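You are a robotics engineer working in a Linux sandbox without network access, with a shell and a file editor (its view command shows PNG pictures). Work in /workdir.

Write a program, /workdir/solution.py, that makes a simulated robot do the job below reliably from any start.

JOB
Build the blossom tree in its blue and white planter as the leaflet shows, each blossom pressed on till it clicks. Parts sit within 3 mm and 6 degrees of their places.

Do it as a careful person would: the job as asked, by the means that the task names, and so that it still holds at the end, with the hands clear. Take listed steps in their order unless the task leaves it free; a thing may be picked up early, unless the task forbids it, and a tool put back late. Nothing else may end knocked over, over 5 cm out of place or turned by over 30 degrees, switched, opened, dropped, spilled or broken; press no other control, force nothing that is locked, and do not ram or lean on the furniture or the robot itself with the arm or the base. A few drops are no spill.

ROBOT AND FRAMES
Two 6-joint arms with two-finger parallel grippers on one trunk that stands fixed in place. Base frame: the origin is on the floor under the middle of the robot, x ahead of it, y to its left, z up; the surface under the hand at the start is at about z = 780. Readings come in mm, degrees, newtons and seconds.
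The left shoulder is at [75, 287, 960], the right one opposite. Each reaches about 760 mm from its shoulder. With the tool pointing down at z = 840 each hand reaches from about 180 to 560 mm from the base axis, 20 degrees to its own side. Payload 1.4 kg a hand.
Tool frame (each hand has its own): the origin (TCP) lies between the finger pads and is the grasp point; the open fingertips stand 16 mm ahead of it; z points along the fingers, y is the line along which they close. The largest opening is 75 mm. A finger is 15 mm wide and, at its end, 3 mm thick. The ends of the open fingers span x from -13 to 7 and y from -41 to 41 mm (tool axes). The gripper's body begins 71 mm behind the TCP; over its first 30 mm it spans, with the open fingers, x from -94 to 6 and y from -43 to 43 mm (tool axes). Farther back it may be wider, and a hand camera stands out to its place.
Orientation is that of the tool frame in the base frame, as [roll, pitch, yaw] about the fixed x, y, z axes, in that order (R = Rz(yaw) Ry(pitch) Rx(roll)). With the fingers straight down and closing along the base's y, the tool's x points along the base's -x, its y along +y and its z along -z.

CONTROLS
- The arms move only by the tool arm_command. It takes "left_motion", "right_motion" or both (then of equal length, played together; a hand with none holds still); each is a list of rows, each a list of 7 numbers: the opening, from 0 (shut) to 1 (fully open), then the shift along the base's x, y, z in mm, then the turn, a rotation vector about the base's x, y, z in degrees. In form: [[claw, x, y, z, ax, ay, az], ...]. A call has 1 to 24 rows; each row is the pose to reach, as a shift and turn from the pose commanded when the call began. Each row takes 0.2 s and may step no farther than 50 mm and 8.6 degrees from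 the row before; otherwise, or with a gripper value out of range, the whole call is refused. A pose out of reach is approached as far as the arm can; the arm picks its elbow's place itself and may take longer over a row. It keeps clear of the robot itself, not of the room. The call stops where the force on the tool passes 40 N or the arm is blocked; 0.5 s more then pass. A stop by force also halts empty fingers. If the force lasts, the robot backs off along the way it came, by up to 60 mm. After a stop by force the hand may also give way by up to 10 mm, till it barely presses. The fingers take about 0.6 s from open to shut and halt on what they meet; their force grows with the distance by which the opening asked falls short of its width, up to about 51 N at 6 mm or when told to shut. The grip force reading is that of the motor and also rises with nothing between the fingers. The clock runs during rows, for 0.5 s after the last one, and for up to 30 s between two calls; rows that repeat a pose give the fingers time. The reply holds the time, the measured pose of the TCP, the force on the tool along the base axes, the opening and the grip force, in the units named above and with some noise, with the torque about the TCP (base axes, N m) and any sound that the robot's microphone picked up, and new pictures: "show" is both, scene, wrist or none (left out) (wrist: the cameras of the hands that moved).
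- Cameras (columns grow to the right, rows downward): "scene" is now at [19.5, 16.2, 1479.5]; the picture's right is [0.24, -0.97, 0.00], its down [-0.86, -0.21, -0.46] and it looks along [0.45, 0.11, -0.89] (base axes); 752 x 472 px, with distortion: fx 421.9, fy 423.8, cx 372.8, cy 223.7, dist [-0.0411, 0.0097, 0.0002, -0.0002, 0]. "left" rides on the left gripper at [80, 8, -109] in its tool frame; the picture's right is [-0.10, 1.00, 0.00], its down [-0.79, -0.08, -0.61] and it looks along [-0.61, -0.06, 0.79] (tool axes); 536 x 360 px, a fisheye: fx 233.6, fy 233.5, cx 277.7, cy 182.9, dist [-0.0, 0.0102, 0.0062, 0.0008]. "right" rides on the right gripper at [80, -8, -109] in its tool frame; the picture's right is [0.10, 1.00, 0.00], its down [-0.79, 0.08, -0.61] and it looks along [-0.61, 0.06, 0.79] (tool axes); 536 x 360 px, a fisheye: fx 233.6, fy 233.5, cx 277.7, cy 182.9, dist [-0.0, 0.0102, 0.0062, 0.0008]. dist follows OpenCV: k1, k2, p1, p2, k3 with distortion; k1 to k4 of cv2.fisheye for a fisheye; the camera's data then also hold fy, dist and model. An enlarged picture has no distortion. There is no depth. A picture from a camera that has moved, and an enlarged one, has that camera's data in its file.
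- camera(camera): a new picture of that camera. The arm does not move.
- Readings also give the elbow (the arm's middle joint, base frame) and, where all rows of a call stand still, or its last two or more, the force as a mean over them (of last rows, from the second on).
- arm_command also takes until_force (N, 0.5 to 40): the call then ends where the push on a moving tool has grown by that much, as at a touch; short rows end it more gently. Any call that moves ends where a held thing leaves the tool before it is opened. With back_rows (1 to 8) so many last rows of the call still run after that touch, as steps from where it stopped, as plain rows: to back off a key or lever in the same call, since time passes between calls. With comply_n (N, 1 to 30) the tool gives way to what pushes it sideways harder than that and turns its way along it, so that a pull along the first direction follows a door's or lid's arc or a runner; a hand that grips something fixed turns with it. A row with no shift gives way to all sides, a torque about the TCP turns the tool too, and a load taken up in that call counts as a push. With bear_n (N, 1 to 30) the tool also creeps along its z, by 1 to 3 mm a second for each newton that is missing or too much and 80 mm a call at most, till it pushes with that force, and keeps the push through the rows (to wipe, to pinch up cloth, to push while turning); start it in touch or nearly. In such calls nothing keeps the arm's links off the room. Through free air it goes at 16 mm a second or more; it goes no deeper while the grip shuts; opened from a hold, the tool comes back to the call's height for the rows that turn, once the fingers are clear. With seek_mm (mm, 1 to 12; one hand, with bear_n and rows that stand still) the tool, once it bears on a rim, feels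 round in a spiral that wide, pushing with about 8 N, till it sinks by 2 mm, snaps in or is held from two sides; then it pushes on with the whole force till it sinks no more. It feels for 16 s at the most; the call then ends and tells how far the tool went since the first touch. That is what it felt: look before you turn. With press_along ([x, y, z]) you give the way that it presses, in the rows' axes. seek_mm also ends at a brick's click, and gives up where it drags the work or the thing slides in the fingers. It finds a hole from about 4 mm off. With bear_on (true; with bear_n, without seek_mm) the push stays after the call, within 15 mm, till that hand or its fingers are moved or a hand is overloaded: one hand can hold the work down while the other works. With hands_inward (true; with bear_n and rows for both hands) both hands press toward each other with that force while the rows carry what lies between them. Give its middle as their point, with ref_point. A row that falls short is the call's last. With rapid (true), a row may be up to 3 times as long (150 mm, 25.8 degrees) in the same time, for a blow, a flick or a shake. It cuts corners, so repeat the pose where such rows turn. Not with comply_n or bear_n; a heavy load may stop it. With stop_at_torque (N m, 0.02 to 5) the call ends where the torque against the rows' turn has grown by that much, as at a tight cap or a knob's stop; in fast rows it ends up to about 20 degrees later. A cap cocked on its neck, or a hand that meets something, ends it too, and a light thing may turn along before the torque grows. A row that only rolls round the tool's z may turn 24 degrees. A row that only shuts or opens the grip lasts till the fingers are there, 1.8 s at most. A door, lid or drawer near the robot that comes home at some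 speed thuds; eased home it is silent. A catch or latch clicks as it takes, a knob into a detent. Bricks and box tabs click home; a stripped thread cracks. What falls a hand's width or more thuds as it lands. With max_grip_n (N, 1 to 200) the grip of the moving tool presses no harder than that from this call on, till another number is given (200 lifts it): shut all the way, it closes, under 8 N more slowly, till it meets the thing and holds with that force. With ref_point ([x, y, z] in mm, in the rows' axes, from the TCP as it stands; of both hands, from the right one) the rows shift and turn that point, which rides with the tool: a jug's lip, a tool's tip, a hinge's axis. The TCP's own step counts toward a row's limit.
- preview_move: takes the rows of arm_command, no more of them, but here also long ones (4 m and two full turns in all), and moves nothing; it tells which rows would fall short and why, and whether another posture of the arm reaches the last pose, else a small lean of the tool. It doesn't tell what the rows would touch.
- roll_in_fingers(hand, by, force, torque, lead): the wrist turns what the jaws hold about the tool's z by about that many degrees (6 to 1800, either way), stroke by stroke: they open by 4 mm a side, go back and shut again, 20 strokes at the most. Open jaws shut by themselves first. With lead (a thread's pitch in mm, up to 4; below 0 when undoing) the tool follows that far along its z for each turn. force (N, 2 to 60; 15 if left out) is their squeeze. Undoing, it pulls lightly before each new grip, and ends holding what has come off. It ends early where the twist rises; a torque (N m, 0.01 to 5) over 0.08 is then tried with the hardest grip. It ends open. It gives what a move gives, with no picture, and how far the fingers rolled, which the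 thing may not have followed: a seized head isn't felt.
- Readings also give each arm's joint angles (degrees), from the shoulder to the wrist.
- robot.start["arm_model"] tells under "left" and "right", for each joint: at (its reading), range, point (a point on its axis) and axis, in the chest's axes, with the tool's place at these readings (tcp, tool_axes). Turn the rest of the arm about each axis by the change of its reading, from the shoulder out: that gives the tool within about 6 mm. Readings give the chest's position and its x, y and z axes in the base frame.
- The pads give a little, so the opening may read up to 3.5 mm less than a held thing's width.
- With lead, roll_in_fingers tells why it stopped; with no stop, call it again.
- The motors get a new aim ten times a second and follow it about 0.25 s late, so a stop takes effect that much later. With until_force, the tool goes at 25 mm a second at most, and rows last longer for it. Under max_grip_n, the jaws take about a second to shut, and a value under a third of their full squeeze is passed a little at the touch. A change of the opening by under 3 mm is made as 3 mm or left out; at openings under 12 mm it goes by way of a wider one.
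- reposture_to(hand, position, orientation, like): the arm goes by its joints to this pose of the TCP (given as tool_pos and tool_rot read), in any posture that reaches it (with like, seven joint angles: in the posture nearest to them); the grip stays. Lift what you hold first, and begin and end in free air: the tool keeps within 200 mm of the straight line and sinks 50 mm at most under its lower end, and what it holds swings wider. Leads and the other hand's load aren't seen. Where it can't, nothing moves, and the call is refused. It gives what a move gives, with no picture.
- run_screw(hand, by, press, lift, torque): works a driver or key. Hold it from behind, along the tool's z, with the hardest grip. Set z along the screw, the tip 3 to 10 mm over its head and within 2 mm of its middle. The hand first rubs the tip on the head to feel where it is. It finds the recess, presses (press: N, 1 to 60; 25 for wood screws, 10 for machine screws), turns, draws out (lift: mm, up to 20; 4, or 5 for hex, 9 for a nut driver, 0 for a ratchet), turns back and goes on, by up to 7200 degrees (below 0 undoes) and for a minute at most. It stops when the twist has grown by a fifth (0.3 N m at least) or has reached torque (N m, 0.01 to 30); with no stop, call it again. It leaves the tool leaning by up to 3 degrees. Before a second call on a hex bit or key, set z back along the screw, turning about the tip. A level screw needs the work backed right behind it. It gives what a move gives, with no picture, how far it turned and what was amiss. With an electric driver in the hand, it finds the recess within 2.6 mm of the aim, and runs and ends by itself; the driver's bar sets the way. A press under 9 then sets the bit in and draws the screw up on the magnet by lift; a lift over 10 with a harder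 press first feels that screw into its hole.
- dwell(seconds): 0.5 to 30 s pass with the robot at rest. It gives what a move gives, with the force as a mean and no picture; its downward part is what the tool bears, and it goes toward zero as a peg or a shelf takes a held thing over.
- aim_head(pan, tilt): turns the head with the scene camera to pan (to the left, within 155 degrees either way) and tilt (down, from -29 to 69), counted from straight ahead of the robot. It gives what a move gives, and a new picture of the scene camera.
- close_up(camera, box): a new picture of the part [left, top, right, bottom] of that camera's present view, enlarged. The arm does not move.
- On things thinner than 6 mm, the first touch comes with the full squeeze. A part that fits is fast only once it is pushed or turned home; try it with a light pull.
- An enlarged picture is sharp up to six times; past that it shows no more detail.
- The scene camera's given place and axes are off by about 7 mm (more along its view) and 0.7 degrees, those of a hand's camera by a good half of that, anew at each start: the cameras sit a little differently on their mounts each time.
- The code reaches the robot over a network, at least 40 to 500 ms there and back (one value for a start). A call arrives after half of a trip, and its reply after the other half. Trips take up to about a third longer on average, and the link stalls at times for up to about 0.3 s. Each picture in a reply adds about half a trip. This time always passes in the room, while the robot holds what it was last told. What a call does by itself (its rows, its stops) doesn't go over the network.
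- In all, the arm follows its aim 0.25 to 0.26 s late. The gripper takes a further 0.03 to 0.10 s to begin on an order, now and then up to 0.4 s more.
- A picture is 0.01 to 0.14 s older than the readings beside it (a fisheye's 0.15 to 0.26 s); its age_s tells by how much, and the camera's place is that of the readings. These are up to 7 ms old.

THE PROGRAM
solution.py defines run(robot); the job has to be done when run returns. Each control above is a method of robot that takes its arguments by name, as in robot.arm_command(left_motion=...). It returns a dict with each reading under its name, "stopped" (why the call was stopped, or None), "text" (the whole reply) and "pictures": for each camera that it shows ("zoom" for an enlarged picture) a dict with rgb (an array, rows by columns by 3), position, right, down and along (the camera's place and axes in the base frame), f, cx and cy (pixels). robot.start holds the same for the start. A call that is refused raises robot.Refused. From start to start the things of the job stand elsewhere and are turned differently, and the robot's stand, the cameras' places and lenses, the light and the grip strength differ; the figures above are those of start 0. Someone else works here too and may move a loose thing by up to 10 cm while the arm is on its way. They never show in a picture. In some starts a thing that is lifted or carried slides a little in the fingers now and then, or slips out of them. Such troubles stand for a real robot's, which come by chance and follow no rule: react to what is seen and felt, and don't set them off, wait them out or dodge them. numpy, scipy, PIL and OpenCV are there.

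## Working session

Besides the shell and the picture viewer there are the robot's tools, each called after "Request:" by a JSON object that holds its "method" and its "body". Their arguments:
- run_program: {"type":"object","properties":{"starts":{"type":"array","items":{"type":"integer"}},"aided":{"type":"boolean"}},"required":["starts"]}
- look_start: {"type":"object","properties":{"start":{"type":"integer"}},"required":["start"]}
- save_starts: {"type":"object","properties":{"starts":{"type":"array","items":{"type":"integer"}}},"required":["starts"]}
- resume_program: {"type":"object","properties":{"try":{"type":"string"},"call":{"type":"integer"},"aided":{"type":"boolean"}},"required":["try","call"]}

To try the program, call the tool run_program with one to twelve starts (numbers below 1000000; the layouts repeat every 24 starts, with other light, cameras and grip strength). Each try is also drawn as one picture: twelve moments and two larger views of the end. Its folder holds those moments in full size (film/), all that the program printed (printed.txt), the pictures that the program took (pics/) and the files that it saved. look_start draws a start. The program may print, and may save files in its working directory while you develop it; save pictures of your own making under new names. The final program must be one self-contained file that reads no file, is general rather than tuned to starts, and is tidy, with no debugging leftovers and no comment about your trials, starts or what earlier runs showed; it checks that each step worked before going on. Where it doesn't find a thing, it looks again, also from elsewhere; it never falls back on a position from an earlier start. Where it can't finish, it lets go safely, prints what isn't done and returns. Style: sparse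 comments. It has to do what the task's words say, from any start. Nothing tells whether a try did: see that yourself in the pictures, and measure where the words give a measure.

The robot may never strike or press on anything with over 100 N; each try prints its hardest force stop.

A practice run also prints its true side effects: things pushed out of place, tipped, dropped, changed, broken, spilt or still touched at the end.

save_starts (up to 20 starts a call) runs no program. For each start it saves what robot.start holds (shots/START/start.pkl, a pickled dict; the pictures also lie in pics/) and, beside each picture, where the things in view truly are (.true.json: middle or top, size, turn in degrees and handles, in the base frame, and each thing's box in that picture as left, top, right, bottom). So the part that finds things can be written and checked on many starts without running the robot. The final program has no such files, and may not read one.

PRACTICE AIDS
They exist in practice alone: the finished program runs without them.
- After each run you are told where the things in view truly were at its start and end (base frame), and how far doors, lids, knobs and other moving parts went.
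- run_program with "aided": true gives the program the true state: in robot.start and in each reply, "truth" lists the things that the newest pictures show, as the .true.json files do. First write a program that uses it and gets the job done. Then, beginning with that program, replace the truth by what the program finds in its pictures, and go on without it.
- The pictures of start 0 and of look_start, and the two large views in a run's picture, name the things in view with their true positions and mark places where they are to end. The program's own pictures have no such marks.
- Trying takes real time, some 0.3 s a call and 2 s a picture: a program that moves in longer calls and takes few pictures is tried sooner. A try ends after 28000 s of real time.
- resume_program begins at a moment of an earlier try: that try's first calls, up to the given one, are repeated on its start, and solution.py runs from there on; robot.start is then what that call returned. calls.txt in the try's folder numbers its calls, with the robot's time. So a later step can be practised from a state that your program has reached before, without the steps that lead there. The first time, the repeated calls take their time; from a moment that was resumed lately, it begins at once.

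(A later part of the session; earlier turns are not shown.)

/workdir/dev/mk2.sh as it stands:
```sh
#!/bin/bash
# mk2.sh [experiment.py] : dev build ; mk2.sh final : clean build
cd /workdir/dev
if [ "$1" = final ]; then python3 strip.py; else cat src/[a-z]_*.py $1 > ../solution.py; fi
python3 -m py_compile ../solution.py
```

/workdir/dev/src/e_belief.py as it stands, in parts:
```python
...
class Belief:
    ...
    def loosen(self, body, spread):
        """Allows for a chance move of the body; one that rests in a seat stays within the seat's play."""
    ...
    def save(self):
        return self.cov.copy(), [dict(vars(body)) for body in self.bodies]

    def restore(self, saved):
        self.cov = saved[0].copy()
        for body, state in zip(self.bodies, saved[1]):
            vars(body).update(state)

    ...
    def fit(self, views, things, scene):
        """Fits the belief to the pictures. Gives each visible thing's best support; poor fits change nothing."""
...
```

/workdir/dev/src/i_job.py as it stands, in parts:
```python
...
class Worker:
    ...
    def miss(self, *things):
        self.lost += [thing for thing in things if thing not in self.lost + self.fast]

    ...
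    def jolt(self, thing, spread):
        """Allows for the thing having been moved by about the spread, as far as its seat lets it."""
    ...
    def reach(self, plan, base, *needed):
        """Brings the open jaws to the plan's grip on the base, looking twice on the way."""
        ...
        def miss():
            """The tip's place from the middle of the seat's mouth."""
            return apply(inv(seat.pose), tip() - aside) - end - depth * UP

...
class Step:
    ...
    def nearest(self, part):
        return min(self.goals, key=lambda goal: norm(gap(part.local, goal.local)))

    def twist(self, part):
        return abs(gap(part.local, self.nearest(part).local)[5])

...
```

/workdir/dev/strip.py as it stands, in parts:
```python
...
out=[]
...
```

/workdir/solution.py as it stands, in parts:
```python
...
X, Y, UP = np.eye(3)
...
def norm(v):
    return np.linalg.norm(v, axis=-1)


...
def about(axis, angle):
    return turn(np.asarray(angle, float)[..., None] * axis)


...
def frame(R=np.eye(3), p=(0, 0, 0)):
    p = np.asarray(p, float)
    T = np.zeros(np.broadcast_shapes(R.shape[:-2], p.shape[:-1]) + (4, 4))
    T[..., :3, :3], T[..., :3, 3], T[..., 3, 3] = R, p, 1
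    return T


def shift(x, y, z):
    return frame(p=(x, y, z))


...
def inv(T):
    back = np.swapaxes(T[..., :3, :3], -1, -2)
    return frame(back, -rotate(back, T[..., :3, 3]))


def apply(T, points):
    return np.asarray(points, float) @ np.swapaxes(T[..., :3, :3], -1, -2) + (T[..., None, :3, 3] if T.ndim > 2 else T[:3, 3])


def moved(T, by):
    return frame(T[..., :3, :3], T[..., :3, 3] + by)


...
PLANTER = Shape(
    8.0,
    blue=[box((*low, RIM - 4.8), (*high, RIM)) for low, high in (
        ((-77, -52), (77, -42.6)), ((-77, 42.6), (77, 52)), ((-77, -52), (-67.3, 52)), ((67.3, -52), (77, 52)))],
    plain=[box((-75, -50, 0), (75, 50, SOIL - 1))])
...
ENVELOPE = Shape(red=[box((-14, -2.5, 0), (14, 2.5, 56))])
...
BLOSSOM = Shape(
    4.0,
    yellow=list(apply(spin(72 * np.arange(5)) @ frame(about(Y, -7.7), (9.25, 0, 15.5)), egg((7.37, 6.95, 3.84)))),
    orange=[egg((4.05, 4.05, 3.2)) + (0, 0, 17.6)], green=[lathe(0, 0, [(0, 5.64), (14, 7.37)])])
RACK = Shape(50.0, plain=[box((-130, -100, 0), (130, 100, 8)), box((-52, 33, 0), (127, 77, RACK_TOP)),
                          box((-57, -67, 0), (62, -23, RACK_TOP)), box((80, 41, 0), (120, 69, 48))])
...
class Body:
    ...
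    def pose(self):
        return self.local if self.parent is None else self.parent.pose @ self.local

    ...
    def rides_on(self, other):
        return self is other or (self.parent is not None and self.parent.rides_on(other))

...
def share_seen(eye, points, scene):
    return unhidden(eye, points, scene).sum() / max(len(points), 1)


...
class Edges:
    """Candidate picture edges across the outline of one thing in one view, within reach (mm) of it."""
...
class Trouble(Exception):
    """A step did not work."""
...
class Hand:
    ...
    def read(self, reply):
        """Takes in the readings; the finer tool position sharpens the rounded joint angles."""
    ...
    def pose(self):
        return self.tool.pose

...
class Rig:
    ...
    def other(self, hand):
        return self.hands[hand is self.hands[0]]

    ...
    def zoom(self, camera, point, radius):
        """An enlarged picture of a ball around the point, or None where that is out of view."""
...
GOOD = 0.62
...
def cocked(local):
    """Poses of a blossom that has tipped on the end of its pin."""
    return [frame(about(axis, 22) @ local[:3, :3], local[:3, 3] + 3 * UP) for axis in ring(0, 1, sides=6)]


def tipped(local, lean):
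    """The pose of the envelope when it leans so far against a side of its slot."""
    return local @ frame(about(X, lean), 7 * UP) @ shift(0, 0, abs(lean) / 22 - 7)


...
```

```bash
cd /workdir; sed -n 1,75p runs/055_start111/dev.txt | cut -c1-220; ls runs/055_start111 | grep "^L0[0-3]" | tr '\n' ' '
```

```text
[3] CAMERA 1.94 [-0.46 -0.75  2.52]
[6] CAMERA 1.41 [-1.09 -2.02  7.56]
[6] CHECKPOINT 6
[7] STAND 0.65
[7] FOUND leaflet leafl(20,-10,-0|1,0/0)
[8] look1 0.0s planter:0.99(2.0,4.7)
[8] ident [483.   107.31 806.  ] 0 0.31 1.82 1.0
[8] look2 0.0s planter:0.99(2.0,4.7)
[8] ident [483.   107.31 806.  ] 0 0.31 1.82 1.0
[8] look3 0.0s planter:0.41(6.2,1.3)
[8] look4 0.0s planter:0.99(0.1,0.0)
[8] orient [177.87  98.4 ]
[8] FOUND planter plant(0,-1,0|1,0/0)
[9] look5 0.1s moss plate:0.90(2.2,2.2)
[9] ident [465.88 -51.98 800.73] 0 0.55 1.64 1.0
[9] FOUND moss plate moss (2,-1,-0|0,0/0)
[10] look6 0.0s trunk:0.99(3.1,2.0)
[10] ident [544.94 389.66 880.29] 0 0.68 1.7 1.0
[10] FOUND trunk trunk(-3,1,2|0,0/0)
[11] look7 0.1s trunk:0.99(1.6,0.3) envelope:0.98(0.6,1.1) long branch:0.98(1.4,2.9) short branch:0.97(0.8,1.8)
[12] look8 0.0s blossom:1.00(6.4,4.4)
[12] ident [387.06 101.86 788.58] 0 0.74 1.78 1.0
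[12] look9 0.0s blossom:1.00(6.5,7.5)
[12] ident [387.2  101.63 788.56] 0 0.62 1.77 1.0
[12] FOUND blossom bloss(2,-0,-1|1,0/0)
[13] look10 0.0s blossom:0.95(7.1,6.1)
[13] ident [390.17 193.37 788.19] 0 0.67 1.7 1.0
[13] look11 0.0s blossom:0.95(7.0,5.8)
[13] ident [389.85 193.48 788.18] 0 0.63 1.7 1.0
[13] look12 0.0s blossom:0.84(5.9,13.6)
[13] ident [396.43 195.66 789.99] 62 0.63 1.42 1.0
[13] look13 0.0s blossom:0.84(3.0,10.0)
[13] ident [394.63 195.65 790.75] 62 0.57 1.4 1.0
[13] FOUND blossom bloss(1,0,-2|1,0/0)
[14] look14 0.0s blossom:1.00(4.4,1.8)
[14] ident [310.25  -3.85 790.23] 0 0.78 1.8 1.0
[14] look15 0.0s blossom:0.89(3.7,12.4)
[14] ident [315.77  -5.32 791.54] 46 0.68 1.51 1.0
[14] look16 0.0s blossom:1.00(4.2,10.1)
[14] ident [310.38  -4.92 790.33] 0 0.67 1.81 1.0
[14] look17 0.0s blossom:0.89(3.0,13.1)
[14] ident [315.75  -5.67 791.79] 46 0.65 1.51 1.0
[14] FOUND blossom bloss(0,-2,0|1,0/0)
[15] look18 0.0s blossom:0.94(5.5,5.1)
[15] ident [ 456.33 -246.03  798.82] 0 0.62 1.61 1.0
[15] look19 0.0s blossom:0.94(5.3,6.8)
[15] ident [ 456.82 -245.64  798.99] 0 0.61 1.61 1.0
[15] look20 0.0s blossom:0.88(5.8,17.0)
[15] ident [ 468.2  -254.68  793.02] 71 0.52 1.41 1.0
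[15] look21 0.0s blossom:0.88(6.6,17.2)
[15] ident [ 470.37 -252.58  793.73] 71 0.51 1.39 1.0
[15] FOUND blossom bloss(3,-1,1|0,0/0)
[16] look22 0.0s blossom:0.91(2.4,0.7)
[16] ident [ 453.63 -157.76  796.57] 0 0.7 1.61 1.0
[16] FOUND blossom bloss(5,-2,-1|0,0/0)
[17] look23 0.0s blossom:0.97(4.1,2.6)
[17] ident [ 325.3  -179.91  790.73] 0 0.74 1.72 1.0
[17] look24 0.0s blossom:0.90(1.3,6.0)
[17] ident [ 329.35 -183.71  792.32] 55 0.64 1.47 1.0
[17] FOUND blossom bloss(2,-2,1|0,0/0)
[17] PLAN moss plate left 0.4 28 [18.73  9.4  28.95] [-0.34  0.   -0.94] goal
[20] look25 0.2s planter:0.94(1.7,0.3) moss plate:0.93(1.2,0.3) blossom:0.89(2.0,0.2) finger:0.98 finger:1.00
[22] look26 0.2s planter:0.73(0.7,0.1) moss plate:0.93(0.9,0.1) blossom:0.95(0.9,0.1) finger:0.98 finger:1.00
[23] grasp err [2.26 0.5  0.36]
[24] grasp err [-0.66 -0.09 -1.87]
[25] width 28.1 28
[26] look27 0.3s planter:0.00(0.1,0.0) moss plate:0.93(0.6,0.2) blossom:0.89(0.1,0.0)
[27] lifted 24.0 2.5 28.1 burden -0.0
[28] look28 0.1s planter:0.66(0.2,0.0) moss plate:0.93(0.3,0.2) blossom:0.93(0.2,0.0)
[28] risen 20.9 24.0
[31] look29 0.2s planter:0.56(1.1,0.2) moss plate:0.90(0.4,0.1) blossom:0.83(0.8,0.1) blossom:0.96(0.8,0.2)
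[31] look30 0.2s planter:0.55(1.4,0.3) moss plate:0.90(0.6,0.1) blossom:0.83(0.3,0.1) blossom:0.96(0.3,0.2)
[31] look31 0.2s planter:0.55(1.6,0.3) moss plate:0.90(0.6,0.1) blossom:0.83(0.3,0.1) blossom:1.00(0.3,0.2)
[31] TROUBLE the planter is not where it was expected 
[34] CHECKPOINT 34
L001_0.jpg L002_0.jpg L003_0.jpg L004_0.jpg L005_0.jpg L006_0.jpg L007_0.jpg L008_0.jpg L009_0.jpg L010_0.jpg L011_0.jpg L012_0.jpg L013_0.jpg L014_0.jpg L015_0.jpg L016_0.jpg L017_0.jpg L018_0.jpg L019_0.jpg L020_0.jpg L021_0.jpg L022_0.jpg L023_0.jpg L024_0.jpg L025_0.jpg L026_0.jpg L027_0.jpg L028_0.jpg L029_0.jpg L030_0.jpg L031_0.jpg L032_0.jpg L033_0.jpg L034_0.jpg L035_0.jpg L036_0.jpg L037_0.jpg L038_0.jpg L039_0.jpg 
```

```bash
cd /workdir; sed -n 380,535p solution.py; sed -n 712,765p solution.py; cat dev/ov.py
```

```text
        return cv2.remap(self.rgb, uv[..., 0], uv[..., 1], cv2.INTER_LINEAR, borderMode=cv2.BORDER_REPLICATE)


def unhidden(eye, points, scene):
    """Which of the points nothing of the scene hides from the eye."""
    free = np.ones(len(points), bool)
    for other in scene:
        back = inv(other.pose)
        t = other.shape.hits(apply(back, eye), unit(points - eye) @ back[:3, :3].T)
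        free &= t.min(1) > norm(points - eye) - 1.5
    return free


def share_seen(eye, points, scene):
    return unhidden(eye, points, scene).sum() / max(len(points), 1)


def likeness(rgb, colour):
    """How much each pixel looks like the colour, from 0 to 1."""
    r, g, b = (rgb[..., i] + 3 for i in range(3))
    rg, gb = (r - g) / (r + g), (g - b) / (g + b)
    if colour == 'blue':
        return ramp((b - r) / (b + r), 0.08, 0.22) * ramp(-gb, 0.03, 0.10)
    if colour == 'green':
        return ramp(-rg, 0.04, 0.13) * ramp(gb, 0.10, 0.22)
    if colour == 'red':
        glare = ramp(rg, 0.12, 0.18) * ramp(np.abs(gb), 0.09, 0.05) * ramp(r, 150, 185)
        return np.maximum(ramp(rg, 0.28, 0.42), glare)
    if colour == 'yellow':
        return ramp(gb, 0.42, 0.58) * ramp(rg, -0.03, 0.02) * ramp(rg, 0.34, 0.26)
    if colour == 'orange':
        return ramp(rg, 0.22, 0.32) * ramp(gb, 0.2, 0.35)
    if colour == 'gold':
        return ramp(gb, 0.30, 0.48) * ramp(rg, -0.03, 0.03)
    if colour == 'brown':
        return ramp(rg - gb, -0.09, -0.02) * ramp(rg, 0.04, 0.09) * ramp(rg, 0.36, 0.28) * ramp(g, 125, 90)
    if colour == 'black':
        return ramp(g, 125, 85) * ramp(np.abs(rg), 0.17, 0.11) * ramp(np.abs(gb), 0.24, 0.16)
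    if colour == 'white':
        return ramp(b, 50, 150) * ramp(np.abs(rg), 0.13, 0.08) * ramp(np.abs(gb), 0.18, 0.11)
    return ramp(np.abs(rg), 0.11, 0.06) * ramp(np.abs(gb), 0.19, 0.12)


def outline(view, thing, scene, spacing=6):
    """The thing's visible colour borders: points in its frame, pixels, outward normals and colours."""
    shape = thing.shape
    local = apply(inv(view.pose) @ thing.pose, shape.points)
    flat = view.pixels(local)
    found = [np.zeros((0, 4))]
    for i, colour in enumerate(shape.colours):
        span = slice(shape.first[i], shape.first[i + 1])
        if colour == 'plain' or local[span, 2].min() < 15:
            continue
        a = cv2.convexHull((local[span, :2] / local[span, 2:]).astype(np.float32), returnPoints=False)[:, 0] + span.start
        b = np.roll(a, -1)
        ends = np.r_[0, np.cumsum(norm(flat[b] - flat[a]))]
        at = np.arange(spacing / 2, ends[-1], max(spacing, ends[-1] / 150))
        side = np.searchsorted(ends, at) - 1
        found.append(np.c_[a[side], b[side], (at - ends[side]) / np.diff(ends)[side], np.full(len(at), i)])
    found = np.vstack(found)
    a, b, piece = found[:, [0, 1, 3]].T.astype(int)
    part = found[:, 2:3]
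    point = local[a] * (1 - part) + local[b] * part
    uv = view.pixels(point)
    normal = unit(view.pixels(point + 0.1 * unit(local[b] - local[a])) - uv) @ np.array([[0, -1], [1, 0]])
    colours = shape.colours[piece]
    keep = np.nonzero(view.inside(uv, 4))[0]
    rays, eye = view.rays(uv + 1.5 * normal), view.pose[:3, 3]
    for other in [thing] + [o for o in scene if o is not thing]:
        back = inv(other.pose)
        t = other.shape.hits(apply(back, eye), rays[keep] @ back[:3, :3].T)
        alike = (colours[keep][:, None] == other.shape.colours) | (other is thing and 'black' in colours)
        keep = keep[~((t < norm(point[keep])[:, None] - 1.5) | (alike & np.isfinite(t))).any(1)]
    own = shape.points[a] * (1 - part) + shape.points[b] * part
    return own[keep], uv[keep], normal[keep], colours[keep]


class Edges:
    """Candidate picture edges across the outline of one thing in one view, within reach (mm) of it."""

    def __init__(self, view, thing, scene, reach):
        self.view, self.thing = view, thing
        self.scale = view.scale(thing.middle)
        self.points, self.uv, self.normal, colours = outline(view, thing, scene, np.clip(2 * self.scale, 3, 6))
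        self.count = len(self.uv)
        if not self.count:
            return
        reach = int(np.clip(reach * self.scale, 3, 30))
        t = np.arange(-reach - 4, reach + 5)
        line = self.uv[:, None] + t[:, None] * self.normal[:, None]
        side = self.normal[:, None, ::-1] * [1.5, -1.5]
        rgb = (view.sample(line - side) + view.sample(line) + view.sample(line + side)) / 3
        like = np.zeros(rgb.shape[:2], np.float32)
        for colour in set(colours):
            like[colours == colour] = likeness(rgb[colours == colour], colour)
        step = norm(rgb[:, 2:] - rgb[:, :-2])
        before, here, after = step[:, 2:-4], step[:, 3:-3], step[:, 4:-2]
        inner = (like[:, :-8] + like[:, 1:-7] + like[:, 2:-6]) / 3
        outer = (like[:, 6:-2] + like[:, 7:-1] + like[:, 8:]) / 3
        peak = (here >= before) & (here > after)
        self.score = peak * ramp(here, 4, 30) ** 0.5 * np.clip(inner - outer + 0.25 * inner * ramp(here, 25, 70), 0, 1)
        self.offset = t[4:-4] + np.clip((after - before) / np.maximum(2 * (2 * here - before - after), 1e-6), -0.5, 0.5)

    def match(self, width):
        """Pixels from each outline point to its best edge within about width (mm), and that edge's weight."""
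        now = dot(self.view.project(apply(self.thing.pose, self.points)) - self.uv, self.normal)
        miss = self.offset - now[:, None]
        weight = self.score / (1 + (miss / max(1.0, width * self.scale)) ** 2) ** 2
        best = weight.argmax(1)[:, None]
        return np.take_along_axis(miss, best, 1)[:, 0], np.take_along_axis(weight, best, 1)[:, 0]

    def support(self):
        """The share of the outline that the picture bears out."""
        return float(np.mean(self.match(0.7)[1] > 0.15))

    def evidence(self, width):
        """Information matrix and vector for the thing's twist about its middle, capped by the model's accuracy."""
        miss, weight = self.match(width)
        points = apply(self.thing.pose, self.points)
        slope = rotate(self.view.slopes(points), self.normal)
        rows = np.c_[slope, np.cross(points - self.thing.middle, slope)]
        weighted = rows.T * weight / max(0.6, width * self.scale / 2) ** 2
        floor = np.diag(np.repeat([1, 1 / self.thing.shape.radius], 3) * self.thing.shape.accuracy) ** 2
        cap = np.linalg.inv(np.eye(6) + weighted @ rows @ floor)
        return cap @ weighted @ rows, cap @ weighted @ miss


def find_shift(view, things, scene, reach, maps=None):
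    """The picture shift, up to reach pixels, that best lays the things' outlines on their colours, and its score."""
    step = max(1, int(round(min(reach / 24, 1.2 * view.scale(things[0].middle)))))
    n = int(reach / step) + 1
    maps = {} if maps is None else maps
    total, count = np.zeros((2 * n + 1, 2 * n + 1), np.float32), 0
    for thing in things:
        _, uv, normal, colours = outline(view, thing, scene, max(3, 3 * step))
        for colour in set(colours):
            if (colour, step, n) not in maps:
                small = cv2.resize(view.rgb, None, fx=1 / step, fy=1 / step, interpolation=cv2.INTER_AREA)
                like = cv2.GaussianBlur(likeness(small, colour), (0, 0), 1.0)
                maps[colour, step, n] = cv2.copyMakeBorder(like, *[n + 4] * 4, cv2.BORDER_REPLICATE)
            for sign in (1, -1):
                at = (uv[colours == colour] + 0.5) / step - 0.5 - sign * 1.5 * normal[colours == colour]
                for u, v in np.round(at).astype(int) + 4:
                    total += sign * maps[colour, step, n][v:v + 2 * n + 1, u:u + 2 * n + 1]
        count += len(uv)
    v, u = np.mgrid[-n:n + 1, -n:n + 1]
    total = total / max(count, 10) * (1 - 0.15 * (u ** 2 + v ** 2) / n ** 2)
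    best = np.unravel_index(total.argmax(), total.shape)
    return vec(u[best], v[best]) * step, float(total[best])


# ---------------------------------------------------------------- arm geometry

JOINTS = [0, 1, 3, 4, 5, 6]


        self.cov = saved[0].copy()
        for body, state in zip(self.bodies, saved[1]):
            vars(body).update(state)

    def align(self, view, group, scene):
        """Brings a doubtful group of things near its place in the picture."""
        point = np.mean([thing.middle for thing in group], 0)
        rows = view.slopes(point).T @ self.between(group[0], view, point)[:3]
        doubt, scale = np.sqrt(np.linalg.eigvalsh(rows @ self.cov @ rows.T)[-1]), view.scale(point)
        if doubt > 1.2 * scale:
            miss, score = find_shift(view, group, scene, min(3.5 * doubt, 45 * scale))
            if score > 0.2:
                self.observe(rows, miss, [max(1.5 * scale, 1.5)] * 2)

    def refine(self, pairs, scene):
        total, cov = np.zeros(len(self.cov)), self.cov
        for reach, width in ((6, 3), (3.5, 1.5), (2, 0.7), (1.5, 0.4)):
            edges = [e for e in (Edges(view, thing, scene, reach) for view, thing in pairs) if e.count >= 8]
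            for _ in range(3):
                matrix, vector = np.zeros_like(cov), np.zeros_like(total)
                for e in edges:
                    rows = self.between(e.thing, e.view, e.thing.middle)
                    a, b = e.evidence(width)
                    matrix += rows.T @ a @ rows
                    vector += rows.T @ b
                cov = np.linalg.solve(np.eye(len(cov)) + self.cov @ matrix, self.cov)
                step = cov @ (vector + matrix @ total) - total
                self.correct(step)
                total += step
        self.cov = (cov + cov.T) / 2
        return {(e.view, e.thing): e.support() for e in edges}

    def fit(self, views, things, scene):
        """Fits the belief to the pictures. Gives each visible thing's best support; poor fits change nothing."""
        pairs = [(view, thing) for view in views for thing in things if len(outline(view, thing, scene)[0]) >= 6]
        saved, result = self.save(), {thing: 0.0 for _, thing in pairs}
        while pairs:
            for view, root in dict.fromkeys((view, thing.root) for view, thing in pairs):
                self.align(view, [t for v, t in pairs if v is view and t.root is root], scene)
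            support = self.refine(pairs, scene)
            pairs = [pair for pair in support if support[pair] >= POOR]
            if len(pairs) == len(support):
                for view, thing in pairs:
                    result[thing] = max(result[thing], support[view, thing])
                break
            self.restore(saved)
        return result


# ---------------------------------------------------------------- hands, cameras and plain moves

OPEN = 75.0
POOR = 0.4
LEADS = np.array([[-0.5, 0.26, -0.43, -0.72, -0.74, -0.67], [0.5, 0.23, 0.75, 0.57, 0.74, 0.62]])
import sys,glob,numpy as np,cv2
from PIL import Image
r=sys.argv[1].split(':')
run=sorted(glob.glob(f'/workdir/runs/{int(r[0]):03d}_'+('start'+r[1] if r[1:] else '*')))[0]; cols=int(sys.argv[2]); sc=float(sys.argv[3])
fs=[]
for a in sys.argv[4:]:
    if a[0]=='p': fs+=sorted(glob.glob(f'{run}/pics/{int(a[1:]):03d}_*.png'))
    elif a[0]=='f': fs+=[sorted(glob.glob(f'{run}/film/*'))[int(a[1:])]]
    else:
        n,*i=a.split('_'); fs+=sorted(glob.glob(f'{run}/L{int(n):03d}_{i[0] if i else "*"}.jpg'))
ims=[np.array(Image.open(f).convert('RGB')) for f in fs]
if os:=__import__('os').environ.get('SQ'): ims=[i[:,(i.shape[1]-min(536,i.shape[1]))//2:][:,:536] for i in ims]
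ims=[cv2.resize(i,None,fx=sc,fy=sc,interpolation=cv2.INTER_AREA) for i in ims]
h=max(i.shape[0] for i in ims);w=max(i.shape[1] for i in ims)
ims=[np.pad(i,((0,h-i.shape[0]),(0,w-i.shape[1]),(0,0))) for i in ims]
while len(ims)%cols: ims.append(ims[0]*0)
Image.fromarray(np.vstack([np.hstack(ims[i:i+cols]) for i in range(0,len(ims),cols)])).save('/workdir/dev/m.png')
```

```bash
cd /workdir; sed -n 75,130p runs/055_start111/dev.txt | cut -c1-200; grep -n "^GOOD" solution.py; python3 dev/ov.py 55:111 3 0.7 29 37 38 39 40
```

```text
[34] CHECKPOINT 34
[38] look32 0.0s planter:0.96(0.3,0.2)
[38] REVIEW planter []
[38] PLAN moss plate left 1.6 28.1 [17.95 10.43 31.27] [-0.34  0.   -0.94] goal
[41] look33 0.2s planter:0.56(0.3,0.1) moss plate:0.91(0.7,0.3) blossom:0.83(0.3,0.0) blossom:0.93(0.3,0.1)
[41] look34 0.2s planter:0.55(0.5,0.2) moss plate:0.90(1.0,0.3) blossom:0.81(0.1,0.0) blossom:0.93(0.1,0.1)
[41] look35 0.2s planter:0.55(0.6,0.2) moss plate:0.91(1.0,0.4) blossom:0.81(0.1,0.1) blossom:0.93(0.1,0.1)
[41] TROUBLE the planter is not where it was expected 
[44] CHECKPOINT 44
[48] look36 0.0s planter:0.95(0.2,0.1)
[48] REVIEW planter []
[48] PLAN moss plate left 2.8 28.1 [17.45 10.63 31.47] [-0.34  0.   -0.94] goal
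[51] look37 0.2s planter:0.44(0.2,0.1) moss plate:0.88(0.3,0.4) blossom:0.81(0.1,0.0) blossom:0.86(0.1,0.0)
[51] look38 0.2s planter:0.44(0.4,0.1) moss plate:0.90(0.4,0.4) blossom:0.83(0.1,0.0) blossom:0.86(0.1,0.0)
[51] look39 0.2s planter:0.45(0.5,0.1) moss plate:0.90(0.4,0.4) blossom:0.80(0.1,0.0) blossom:0.83(0.0,0.0)
[51] TROUBLE the planter is not where it was expected 
[54] CHECKPOINT 54
[58] look40 0.0s planter:0.95(0.1,0.1)
[58] REVIEW planter []
[58] PLAN moss plate left 4.0 27.8 [17.46 10.49 31.4 ] [-0.35  0.   -0.94] goal
[62] look41 0.3s planter:0.99(0.7,0.2) moss plate:0.96(0.7,0.2) blossom:1.00(0.7,0.2) blossom:1.00(1.0,0.2)
[62] head insight 0.49
[64] spotter [ 23.49  11.04 102.82  30.89  48.94 -87.9 ] 0.98
[67] look42 0.4s planter:0.92(1.3,0.3) moss plate:0.90(0.2,0.1) blossom:0.95(1.5,0.2) blossom:0.95(1.0,0.3) envelope:0.74(1.1,0.9)
[70] look43 0.3s planter:0.94(0.1,0.1) moss plate:0.90(0.1,0.1) blossom:0.95(0.2,0.1) blossom:1.00(0.2,0.0) envelope:0.72(0.1,0.1)
[70] hover [0.62 0.7 ] [0.32 0.84] 1.7
[71] hover [ 0.03 -0.98] [ 0.03 -0.98] 5.1
[72] hover [0.69 0.73] [0.69 0.73] 4.5
[75] look44 0.3s planter:0.94(0.1,0.0) moss plate:0.92(0.1,0.2) blossom:0.95(0.0,0.0) blossom:1.00(0.1,0.1) envelope:0.68(0.1,0.1)
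[75] hover [-0.24 -0.48] [-0.19 -0.53] 6.0
[76] PECK [-0.87 -0.24 -0.29] [-2.2  0.5  0.5]
[78] look45 0.3s planter:0.95(0.4,0.0) moss plate:0.89(0.1,1.5) blossom:0.95(0.1,0.0) blossom:1.00(0.1,0.0) envelope:0.75(0.0,0.0)
[78] seen [-1.26 -0.62  0.26] [-0.77  0.15  0.47]
[81] look46 0.3s planter:0.94(0.2,0.1) moss plate:0.91(0.5,0.1) blossom:0.95(0.1,0.0) blossom:1.00(0.1,0.0) envelope:0.69(0.0,0.1)
[84] look47 0.3s planter:0.93(0.0,0.0) moss plate:0.91(0.3,0.1) blossom:0.95(0.0,0.0) blossom:0.94(0.1,0.1) envelope:0.68(0.0,0.0)
[84] hover [ 0.93 -0.6 ] [-0.08 -0.51] 5.5
[85] PECK [-0.28  0.59 -3.46] [-2.6  0.  -1. ]
[87] look48 0.3s planter:0.90(0.3,0.1) moss plate:0.83(0.2,0.6) blossom:0.95(0.2,0.1) blossom:0.94(0.3,0.1) envelope:0.87(0.0,0.0)
[87] look49 0.3s planter:0.90(0.3,0.3) moss plate:0.78(0.4,0.6) blossom:0.96(0.1,0.1) blossom:0.94(0.2,0.0) envelope:0.87(0.0,0.0)
[87] seen [-0.24  0.62 -3.58] [0.8  0.55 0.01]
[91] look50 0.3s planter:0.96(0.4,0.1) moss plate:0.82(0.5,0.3) blossom:0.95(0.1,0.0) blossom:1.00(0.1,0.0) envelope:0.88(0.0,0.0)
[91] look51 0.4s planter:0.96(0.6,0.1) moss plate:0.80(0.7,0.3) blossom:0.95(0.1,0.0) blossom:1.00(0.1,0.0) envelope:0.88(0.0,0.0)
[91] sunk [ 0.39 -0.69  1.03 -0.12 -0.06 -0.12] [ 1.6  0.5 -0.9]
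[95] look52 0.5s planter:0.96(0.8,0.1) moss plate:0.89(1.0,0.3) blossom:0.94(0.7,0.2) blossom:0.87(0.8,0.1) blossom:0.75(0.8,0.1) finger:0.93 finger:0.99 trunk:0.89(1.2,0.3) envelope:0.71(0.9,0.3) sho
[95] left [ 0.16 -0.34  0.45 -0.   -0.09  0.01]
[95] CHECKPOINT 95
[95] CHECKPOINT 95
[95] PLAN trunk left 4.3 16.4 [22.39 -1.02 76.75] [-0.7   0.09 -0.71] goal
[100] look53 0.2s trunk:0.93(0.2,0.1) envelope:0.99(0.2,0.3) long branch:0.87(0.7,0.1) short branch:0.89(0.5,0.2) finger:0.60 finger:0.84
[102] look54 0.2s trunk:0.93(0.1,0.1) envelope:0.99(0.1,0.2) long branch:0.86(0.1,0.1) short branch:0.97(0.1,0.1) finger:0.59 finger:0.87
[103] grasp err [-0.55  0.   -0.99]
[104] width 15.6 16.4
[105] look55 0.2s trunk:0.92(0.9,1.5) envelope:1.00(0.0,0.0) long branch:0.90(0.1,0.0) short branch:0.94(0.1,0.1)
[106] lifted 11 4.0 15.6 burden 0.3
[107] lifted 46.0 -0.9 15.6 burden -0.1
[109] look56 0.1s trunk:0.85(0.4,0.2) envelope:0.00(0.0,0.0) long branch:0.93(0.1,0.0)
1482:GOOD = 0.62
```

View /workdir/dev/m.png

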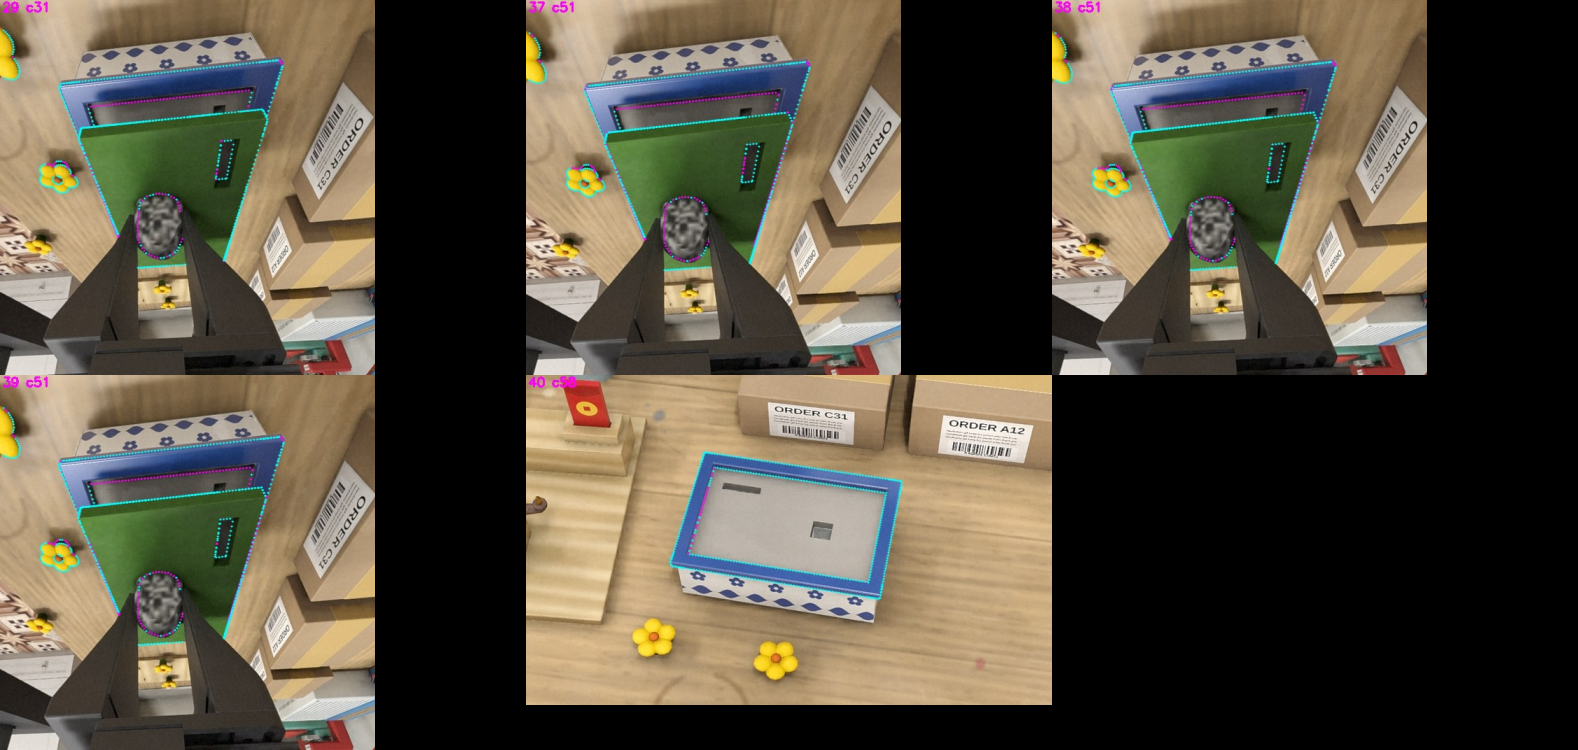

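```bash
cd /workdir/dev; grep -n "def watch" -A 44 src/i_job.py | head -60; grep -n "twist(part) < 6" src/i_job.py
```

```text
65:    def watch(self, hand, point, radius, *needed, guesses=()):
66-        """Looks at what lies around the point. The guesses are other poses that the first needed thing may have."""
67-        rig = self.rig
68-        things = [t for t in rig.things if t.slot and norm(t.middle - point) < 1.5 * radius + t.shape.radius]
69-        spots = np.vstack([apply(t.pose, t.shape.skin[::8]) for t in needed])
70-        cameras = [hand.camera] + [self.spotter.camera] if self.spotter else [hand.camera]
71-        if share_seen(rig.head.pose[:3, 3], spots[norm(spots - point) < 45], hand.bodies) > (0.7 if self.spotter else 0.4):
72-            cameras.append(rig.head)
73-        views = [view for view in (rig.zoom(camera, point, radius) for camera in cameras) if view]
74-        for thing in things:
75-            self.belief.loosen(thing, [0.1] * 6 if thing.parent else [0.1, 0.1, 0.02, 0.02, 0.02, 0.1])
76-        first = needed[0]
77-        if first is hand.held:
78-            guesses = [frame(about(Y, angle), (0, 0, 6)) @ shift(0, 0, -6) @ first.local for angle in (-12, 12, -25, 25, -40, 40)]
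79-            guesses += [inv(hand.pose) @ moved(first.pose, -fall * UP) for fall in (12, 20, 28)]
80-        elif first.shape is BLOSSOM and first.parent:
81-            guesses = [*guesses, *cocked(first.local)]
82-        elif first.shape is ENVELOPE and first.parent:
83-            guesses = [tipped(guess, lean) for guess in guesses for lean in (0, -9, 9)]
84-        saved, best = self.belief.save(), (-9, None, None)
85-        for spread, penalty, local in [(0, 0, first.local), (1.5, 0.05, first.local), (4, 0.1, first.local)] + [(2, 0.15, g) for g in guesses]:
86-            if best[1] and (min(best[1]) > (0.85 if spread < 2 else 0.75) or (spread == 2 and best[1][0] > 0.75)):
87-                break
88-            self.belief.restore(saved)
89-            first.local = local
90-            for thing in needed:
91-                self.jolt(thing, spread)
92-            support = self.belief.fit(views, things + ([] if hand.held else hand.fingers), rig.scene)
93-            support = [max((value for other, value in support.items() if other is thing
94-                            or (thing.shape in (PLANTER, RACK) and other.rides_on(thing))), default=0) for thing in needed]
95-            if views and (nearest := Edges(views[0], first, rig.scene, 1.5)).count > 30 and nearest.support() < 0.2:
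96-                support[0] = 0
97-            if sum(support) - penalty > best[0]:
98-                best = sum(support) - penalty, support, self.belief.save()
99-        self.belief.restore(best[2])
100-        missing = [thing for thing, support in zip(needed, best[1]) if support < GOOD]
101-        if missing:
102-            self.miss(*missing)
103-            raise Trouble(f'the {missing[0].name} is not where it was expected')
104-
105-    def reach(self, plan, base, *needed):
106-        """Brings the open jaws to the plan's grip on the base, looking twice on the way."""
107-        rig, hand, part = self.rig, plan.hand, needed[0]
108-
109-        def grasp(distance=0):
722:        elif part and part.shape is BLOSSOM and (part in self.fast or step.tries > 4 or step.twist(part) < 6):
```

```bash
cd /workdir/dev; python3 - <<'EOF'
p='src/i_job.py'
s=open(p).read()
a=s.index("    def watch(self, hand, point, radius, *needed, guesses=()):")
b=s.index("    def reach(self, plan, base, *needed):")
new='''    def unconfirmed(self, hand, views, things, needed, guesses):
        """Fits the things to the views, and gives the needed ones that the views do not bear out."""
        first, scene = needed[0], self.rig.scene
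        if first is hand.held:
            guesses = [frame(about(Y, angle), (0, 0, 6)) @ shift(0, 0, -6) @ first.local for angle in (-12, 12, -25, 25, -40, 40)]
            guesses += [inv(hand.pose) @ moved(first.pose, -fall * UP) for fall in (12, 20, 28)]
        elif first.shape is BLOSSOM and first.parent:
            guesses = [*guesses, *cocked(first.local)]
        elif first.shape is ENVELOPE and first.parent:
            guesses = [tipped(guess, lean) for guess in guesses for lean in (0, -9, 9)]
        saved, best = self.belief.save(), (-9, None, None)
        for spread, penalty, local in [(0, 0, first.local), (1.5, 0.05, first.local), (4, 0.1, first.local)] + [(2, 0.15, g) for g in guesses]:
            if best[1] and (min(best[1]) > (0.85 if spread < 2 else 0.75) or (spread == 2 and best[1][0] > 0.75)):
                break
            self.belief.restore(saved)
            first.local = local
            for thing in needed:
                self.jolt(thing, spread)
            support = self.belief.fit(views, things + ([] if hand.held else hand.fingers), scene)
            support = [max((value for other, value in support.items() if other is thing
                            or (thing.shape in (PLANTER, RACK) and other.rides_on(thing))), default=0) for thing in needed]
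            if views and (nearest := Edges(views[0], first, scene, 1.5)).count > 30 and nearest.support() < 0.2:
                support[0] = 0
            if sum(support) - penalty > best[0]:
                best = sum(support) - penalty, support, self.belief.save()
        self.belief.restore(best[2])
        return [thing for thing, support in zip(needed, best[1]) if support < GOOD]

    def watch(self, hand, point, radius, *needed, guesses=()):
        """Looks at what lies around the point. The guesses are other poses that the first needed thing may have.

        The head looks too where it sees enough, or where the first thing may hide the others from the hand.
        """
        rig = self.rig
        things = [t for t in rig.things if t.slot and norm(t.middle - point) < 1.5 * radius + t.shape.radius]
        spots = np.vstack([apply(t.pose, t.shape.skin[::8]) for t in needed])
        cameras = [hand.camera] + [self.spotter.camera] if self.spotter else [hand.camera]
        if share_seen(rig.head.pose[:3, 3], spots[norm(spots - point) < 45], hand.bodies) > (0.7 if self.spotter else 0.4):
            cameras.append(rig.head)
        views = [view for view in (rig.zoom(camera, point, radius) for camera in cameras) if view]
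        for thing in things:
            self.belief.loosen(thing, [0.1] * 6 if thing.parent else [0.1, 0.1, 0.02, 0.02, 0.02, 0.1])
        saved = self.belief.save()
        missing = self.unconfirmed(hand, views, things, needed, guesses)
        if missing and needed[0] not in missing and rig.head not in cameras:
            self.belief.restore(saved)
            say('SECOND LOOK', missing[0].name)
            views += filter(None, [rig.zoom(rig.head, point, radius)])
            missing = self.unconfirmed(hand, views, things, needed, guesses)
        if missing:
            self.miss(*missing)
            raise Trouble(f'the {missing[0].name} is not where it was expected')

'''
s=s[:a]+new+s[b:]
s=s.replace("step.tries > 4 or step.twist(part) < 6)","step.tries > 4 or step.twist(part) < 3.5)")
open(p,'w').write(s)
EOF
diff -r old/src_053 src | grep -c '^[<>]'; ./mk2.sh x10.py; sed -n 705,713p ../solution.py; grep -n "def save" -A 8 src/e_belief.py
```

```text
45
        rows = local @ self.between(body, other, body.pose[:3, 3])
        self.observe(rows, gap(pose, inv(base) @ body.pose), spread)

    def save(self):
        return self.cov.copy(), [dict(vars(body)) for body in self.bodies]

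    def restore(self, saved):
        self.cov = saved[0].copy()
        for body, state in zip(self.bodies, saved[1]):
107:    def save(self):
108-        return self.cov.copy(), [dict(vars(body)) for body in self.bodies]
109-
110-    def restore(self, saved):
111-        self.cov = saved[0].copy()
112-        for body, state in zip(self.bodies, saved[1]):
113-            vars(body).update(state)
114-
115-    def align(self, view, group, scene):
```

Request:
{"method": "run_program", "body": {"starts": [111,132,115,117], "aided": true}}

```text
start 111: the program ran to its end; ended at 1336 s after 679 calls; force stops 0; side effects: none; picture: runs/056_start111/film.png
truly, at the start (base frame, mm): planter middle [483.0, 108.0, 806.0], turned 88.0 degrees; moss plate middle [464.0, -51.0, 801.0], turned 170.0 degrees; tree trunk middle [548.0, 389.0, 878.0], turned -86.0 degrees; lucky envelope middle [555.0, 278.0, 846.0], turned -86.0 degrees; long branch middle [436.0, 437.0, 837.0], turned -86.0 degrees; short branch middle [438.0, 312.0, 831.0], turned -86.0 degrees; blossom middle [323.0, -178.0, 790.0], turned -39.0 degrees; blossom middle [453.0, -245.0, 798.0], turned -175.0 degrees; blossom middle [449.0, -156.0, 798.0], turned 143.0 degrees; blossom middle [385.0, 102.0, 790.0], turned 43.0 degrees; blossom middle [389.0, 193.0, 790.0], turned 17.0 degrees; blossom middle [310.0, -3.0, 790.0], turned -155.0 degrees; branch rack middle [493.0, 374.0, 804.0], turned -86.0 degrees; blossom board middle [462.0, -214.0, 786.0], turned -91.0 degrees; parcel middle [645.0, 110.0, 805.0], turned -90.0 degrees; charm mould middle [660.0, 315.0, 793.0], turned 90.0 degrees
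truly, at the end (base frame, mm): planter middle [483.0, 108.0, 806.0], turned 88.0 degrees; moss plate middle [482.0, 109.0, 847.0], turned 88.0 degrees; tree trunk middle [482.0, 92.0, 894.0], turned 88.0 degrees; lucky envelope middle [511.0, 150.0, 846.0], turned -92.0 degrees; long branch middle [488.0, 1.0, 909.0], turned 88.0 degrees; short branch middle [499.0, 171.0, 930.0], turned 88.0 degrees; blossom middle [518.0, 157.0, 961.0], turned 16.0 degrees; blossom middle [479.0, -37.0, 933.0], turned -125.0 degrees; blossom middle [500.0, 8.0, 947.0], turned 158.0 degrees; blossom middle [483.0, 111.0, 984.0], turned 17.0 degrees; blossom middle [484.0, 198.0, 961.0], turned 16.0 degrees; blossom middle [481.0, 65.0, 966.0], turned -127.0 degrees; blossom tree leaflet middle [436.0, -548.0, 913.0], turned -86.0 degrees; branch rack middle [494.0, 374.0, 804.0], turned -86.0 degrees; blossom board middle [462.0, -214.0, 786.0], turned -91.0 degrees; ink pad middle [480.0, 610.0, 788.0], turned -90.0 degrees
Setback: the moss plate does not go into its place.
The blossom tree is built.

start 132: the program ran to its end; ended at 1186 s after 636 calls; force stops 0; side effects: none; picture: runs/056_start132/film.png
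truly, at the start (base frame, mm): planter middle [399.0, -81.0, 806.0], turned 96.0 degrees; moss plate middle [263.0, -50.0, 801.0], turned -90.0 degrees; tree trunk middle [440.0, 311.0, 878.0], turned -75.0 degrees; lucky envelope middle [468.0, 204.0, 846.0], turned -75.0 degrees; long branch middle [321.0, 337.0, 837.0], turned -75.0 degrees; short branch middle [347.0, 215.0, 831.0], turned -75.0 degrees; blossom middle [324.0, -308.0, 798.0], turned 116.0 degrees; blossom middle [472.0, -197.0, 790.0], turned 77.0 degrees; blossom middle [395.0, 62.0, 790.0], turned -117.0 degrees; blossom middle [428.0, -291.0, 798.0], turned 118.0 degrees; blossom middle [226.0, -314.0, 790.0], turned 63.0 degrees; blossom middle [205.0, -220.0, 790.0], turned -86.0 degrees; blossom board middle [345.0, -255.0, 786.0], turned -90.0 degrees; branch rack middle [389.0, 287.0, 804.0], turned -75.0 degrees; parcel middle [545.0, -210.0, 815.0], turned -90.0 degrees; bead pouch middle [545.0, -330.0, 787.0], turned -90.0 degrees
truly, at the end (base frame, mm): planter middle [399.0, -81.0, 806.0], turned 96.0 degrees; moss plate middle [398.0, -81.0, 847.0], turned 95.0 degrees; tree trunk middle [400.0, -97.0, 894.0], turned 98.0 degrees; lucky envelope middle [421.0, -37.0, 846.0], turned -84.0 degrees; long branch middle [423.0, -186.0, 909.0], turned 98.0 degrees; short branch middle [404.0, -17.0, 930.0], turned 98.0 degrees; blossom middle [383.0, 7.0, 961.0], turned -118.0 degrees; blossom middle [435.0, -177.0, 947.0], turned 98.0 degrees; blossom middle [421.0, -225.0, 933.0], turned -117.0 degrees; blossom middle [425.0, -28.0, 961.0], turned 169.0 degrees; blossom middle [404.0, -124.0, 966.0], turned -45.0 degrees; blossom middle [397.0, -78.0, 984.0], turned 98.0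 degrees; blossom tree leaflet middle [333.0, -570.0, 913.0], turned -91.0 degrees; branch rack middle [389.0, 287.0, 804.0], turned -75.0 degrees; ink pad middle [380.0, 560.0, 788.0], turned -90.0 degrees; blossom board middle [345.0, -255.0, 786.0], turned -90.0 degrees
truly, parts that move: resin lamp timer key slides from 0 (shut) to 3 (open) mm: -0 at the start, -0 to -0 on the way, -0 at the end
The blossom tree is built.

start 115: the program ran to its end; ended at 1319 s after 593 calls; force stops 0; side effects: none; picture: runs/056_start115/film.png
truly, at the start (base frame, mm): planter middle [417.0, -13.0, 806.0], turned -94.0 degrees; moss plate middle [289.0, -33.0, 801.0], turned -99.0 degrees; tree trunk middle [383.0, 308.0, 878.0], turned -86.0 degrees; lucky envelope middle [392.0, 198.0, 846.0], turned -86.0 degrees; long branch middle [272.0, 355.0, 838.0], turned -86.0 degrees; short branch middle [275.0, 230.0, 831.0], turned -86.0 degrees; blossom middle [292.0, -123.0, 790.0], turned -113.0 degrees; blossom middle [220.0, -139.0, 790.0], turned 85.0 degrees; blossom middle [348.0, -190.0, 798.0], turned 112.0 degrees; blossom middle [463.0, -238.0, 790.0], turned 19.0 degrees; blossom middle [274.0, -285.0, 798.0], turned -151.0 degrees; blossom middle [333.0, -281.0, 798.0], turned 45.0 degrees; blossom board middle [325.0, -244.0, 786.0], turned -90.0 degrees; branch rack middle [329.0, 293.0, 804.0], turned -86.0 degrees; parcel middle [545.0, -210.0, 815.0], turned -90.0 degrees; bead pouch middle [545.0, -330.0, 787.0], turned -90.0 degrees
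truly, at the end (base frame, mm): planter middle [417.0, -13.0, 806.0], turned -94.0 degrees; moss plate middle [416.0, -12.0, 847.0], turned -95.0 degrees; tree trunk middle [418.0, 4.0, 894.0], turned -95.0 degrees; lucky envelope middle [387.0, -52.0, 846.0], turned -94.0 degrees; long branch middle [416.0, 95.0, 909.0], turned -95.0 degrees; short branch middle [396.0, -74.0, 930.0], turned -95.0 degrees; blossom middle [416.0, -15.0, 984.0], turned 121.0 degrees; blossom middle [426.0, 133.0, 933.0], turned -21.0 degrees; blossom middle [402.0, 90.0, 946.0], turned 122.0 degrees; blossom middle [420.0, 30.0, 966.0], turned 48.0 degrees; blossom middle [410.0, -102.0, 961.0], turned -94.0 degrees; blossom middle [378.0, -59.0, 961.0], turned 47.0 degrees; blossom tree leaflet middle [324.0, -586.0, 913.0], turned -87.0 degrees; branch rack middle [329.0, 293.0, 804.0], turned -86.0 degrees; blossom board middle [325.0, -244.0, 786.0], turned -90.0 degrees; ink pad middle [380.0, 560.0, 788.0], turned -90.0 degrees
Setback: the blossom is not where it was expected.
The blossom tree is built.

start 117: the program ran to its end; ended at 1052 s after 550 calls; force stops 0; side effects: none; picture: runs/056_start117/film.png
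truly, at the start (base frame, mm): planter middle [509.0, -3.0, 806.0], turned -90.0 degrees; moss plate middle [392.0, -49.0, 801.0], turned -90.0 degrees; tree trunk middle [493.0, 255.0, 878.0], turned -96.0 degrees; lucky envelope middle [482.0, 145.0, 846.0], turned -96.0 degrees; long branch middle [391.0, 321.0, 837.0], turned -96.0 degrees; short branch middle [372.0, 197.0, 831.0], turned -96.0 degrees; blossom middle [512.0, -119.0, 790.0], turned 156.0 degrees; blossom middle [304.0, -236.0, 790.0], turned 49.0 degrees; blossom middle [366.0, -305.0, 798.0], turned -73.0 degrees; blossom middle [439.0, -153.0, 790.0], turned -27.0 degrees; blossom middle [556.0, -205.0, 790.0], turned 31.0 degrees; blossom middle [543.0, -321.0, 792.0], turned 111.0 degrees; blossom board middle [445.0, -255.0, 786.0], turned -90.0 degrees; branch rack middle [437.0, 250.0, 804.0], turned -96.0 degrees; parcel middle [645.0, -210.0, 815.0], turned -90.0 degrees; parcel middle [645.0, -80.0, 810.0], turned -90.0 degrees
truly, at the end (base frame, mm): planter middle [509.0, -3.0, 806.0], turned -90.0 degrees; moss plate middle [509.0, -2.0, 847.0], turned -90.0 degrees; tree trunk middle [508.0, 12.0, 894.0], turned -90.0 degrees; lucky envelope middle [482.0, -45.0, 846.0], turned -90.0 degrees; long branch middle [499.0, 104.0, 909.0], turned -90.0 degrees; short branch middle [493.0, -66.0, 930.0], turned -90.0 degrees; blossom middle [486.0, 97.0, 947.0], turned 127.0 degrees; blossom middle [506.0, 142.0, 933.0], turned 54.0 degrees; blossom middle [510.0, -93.0, 961.0], turned -14.0 degrees; blossom middle [474.0, -53.0, 961.0], turned -20.0 degrees; blossom middle [508.0, 39.0, 966.0], turned 53.0 degrees; blossom middle [508.0, -7.0, 984.0], turned -162.0 degrees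; blossom tree leaflet middle [420.0, -566.0, 913.0], turned -92.0 degrees; branch rack middle [437.0, 249.0, 804.0], turned -96.0 degrees; ink pad middle [480.0, 560.0, 788.0], turned -90.0 degrees; blossom board middle [445.0, -255.0, 786.0], turned -90.0 degrees
The blossom tree is built.
```

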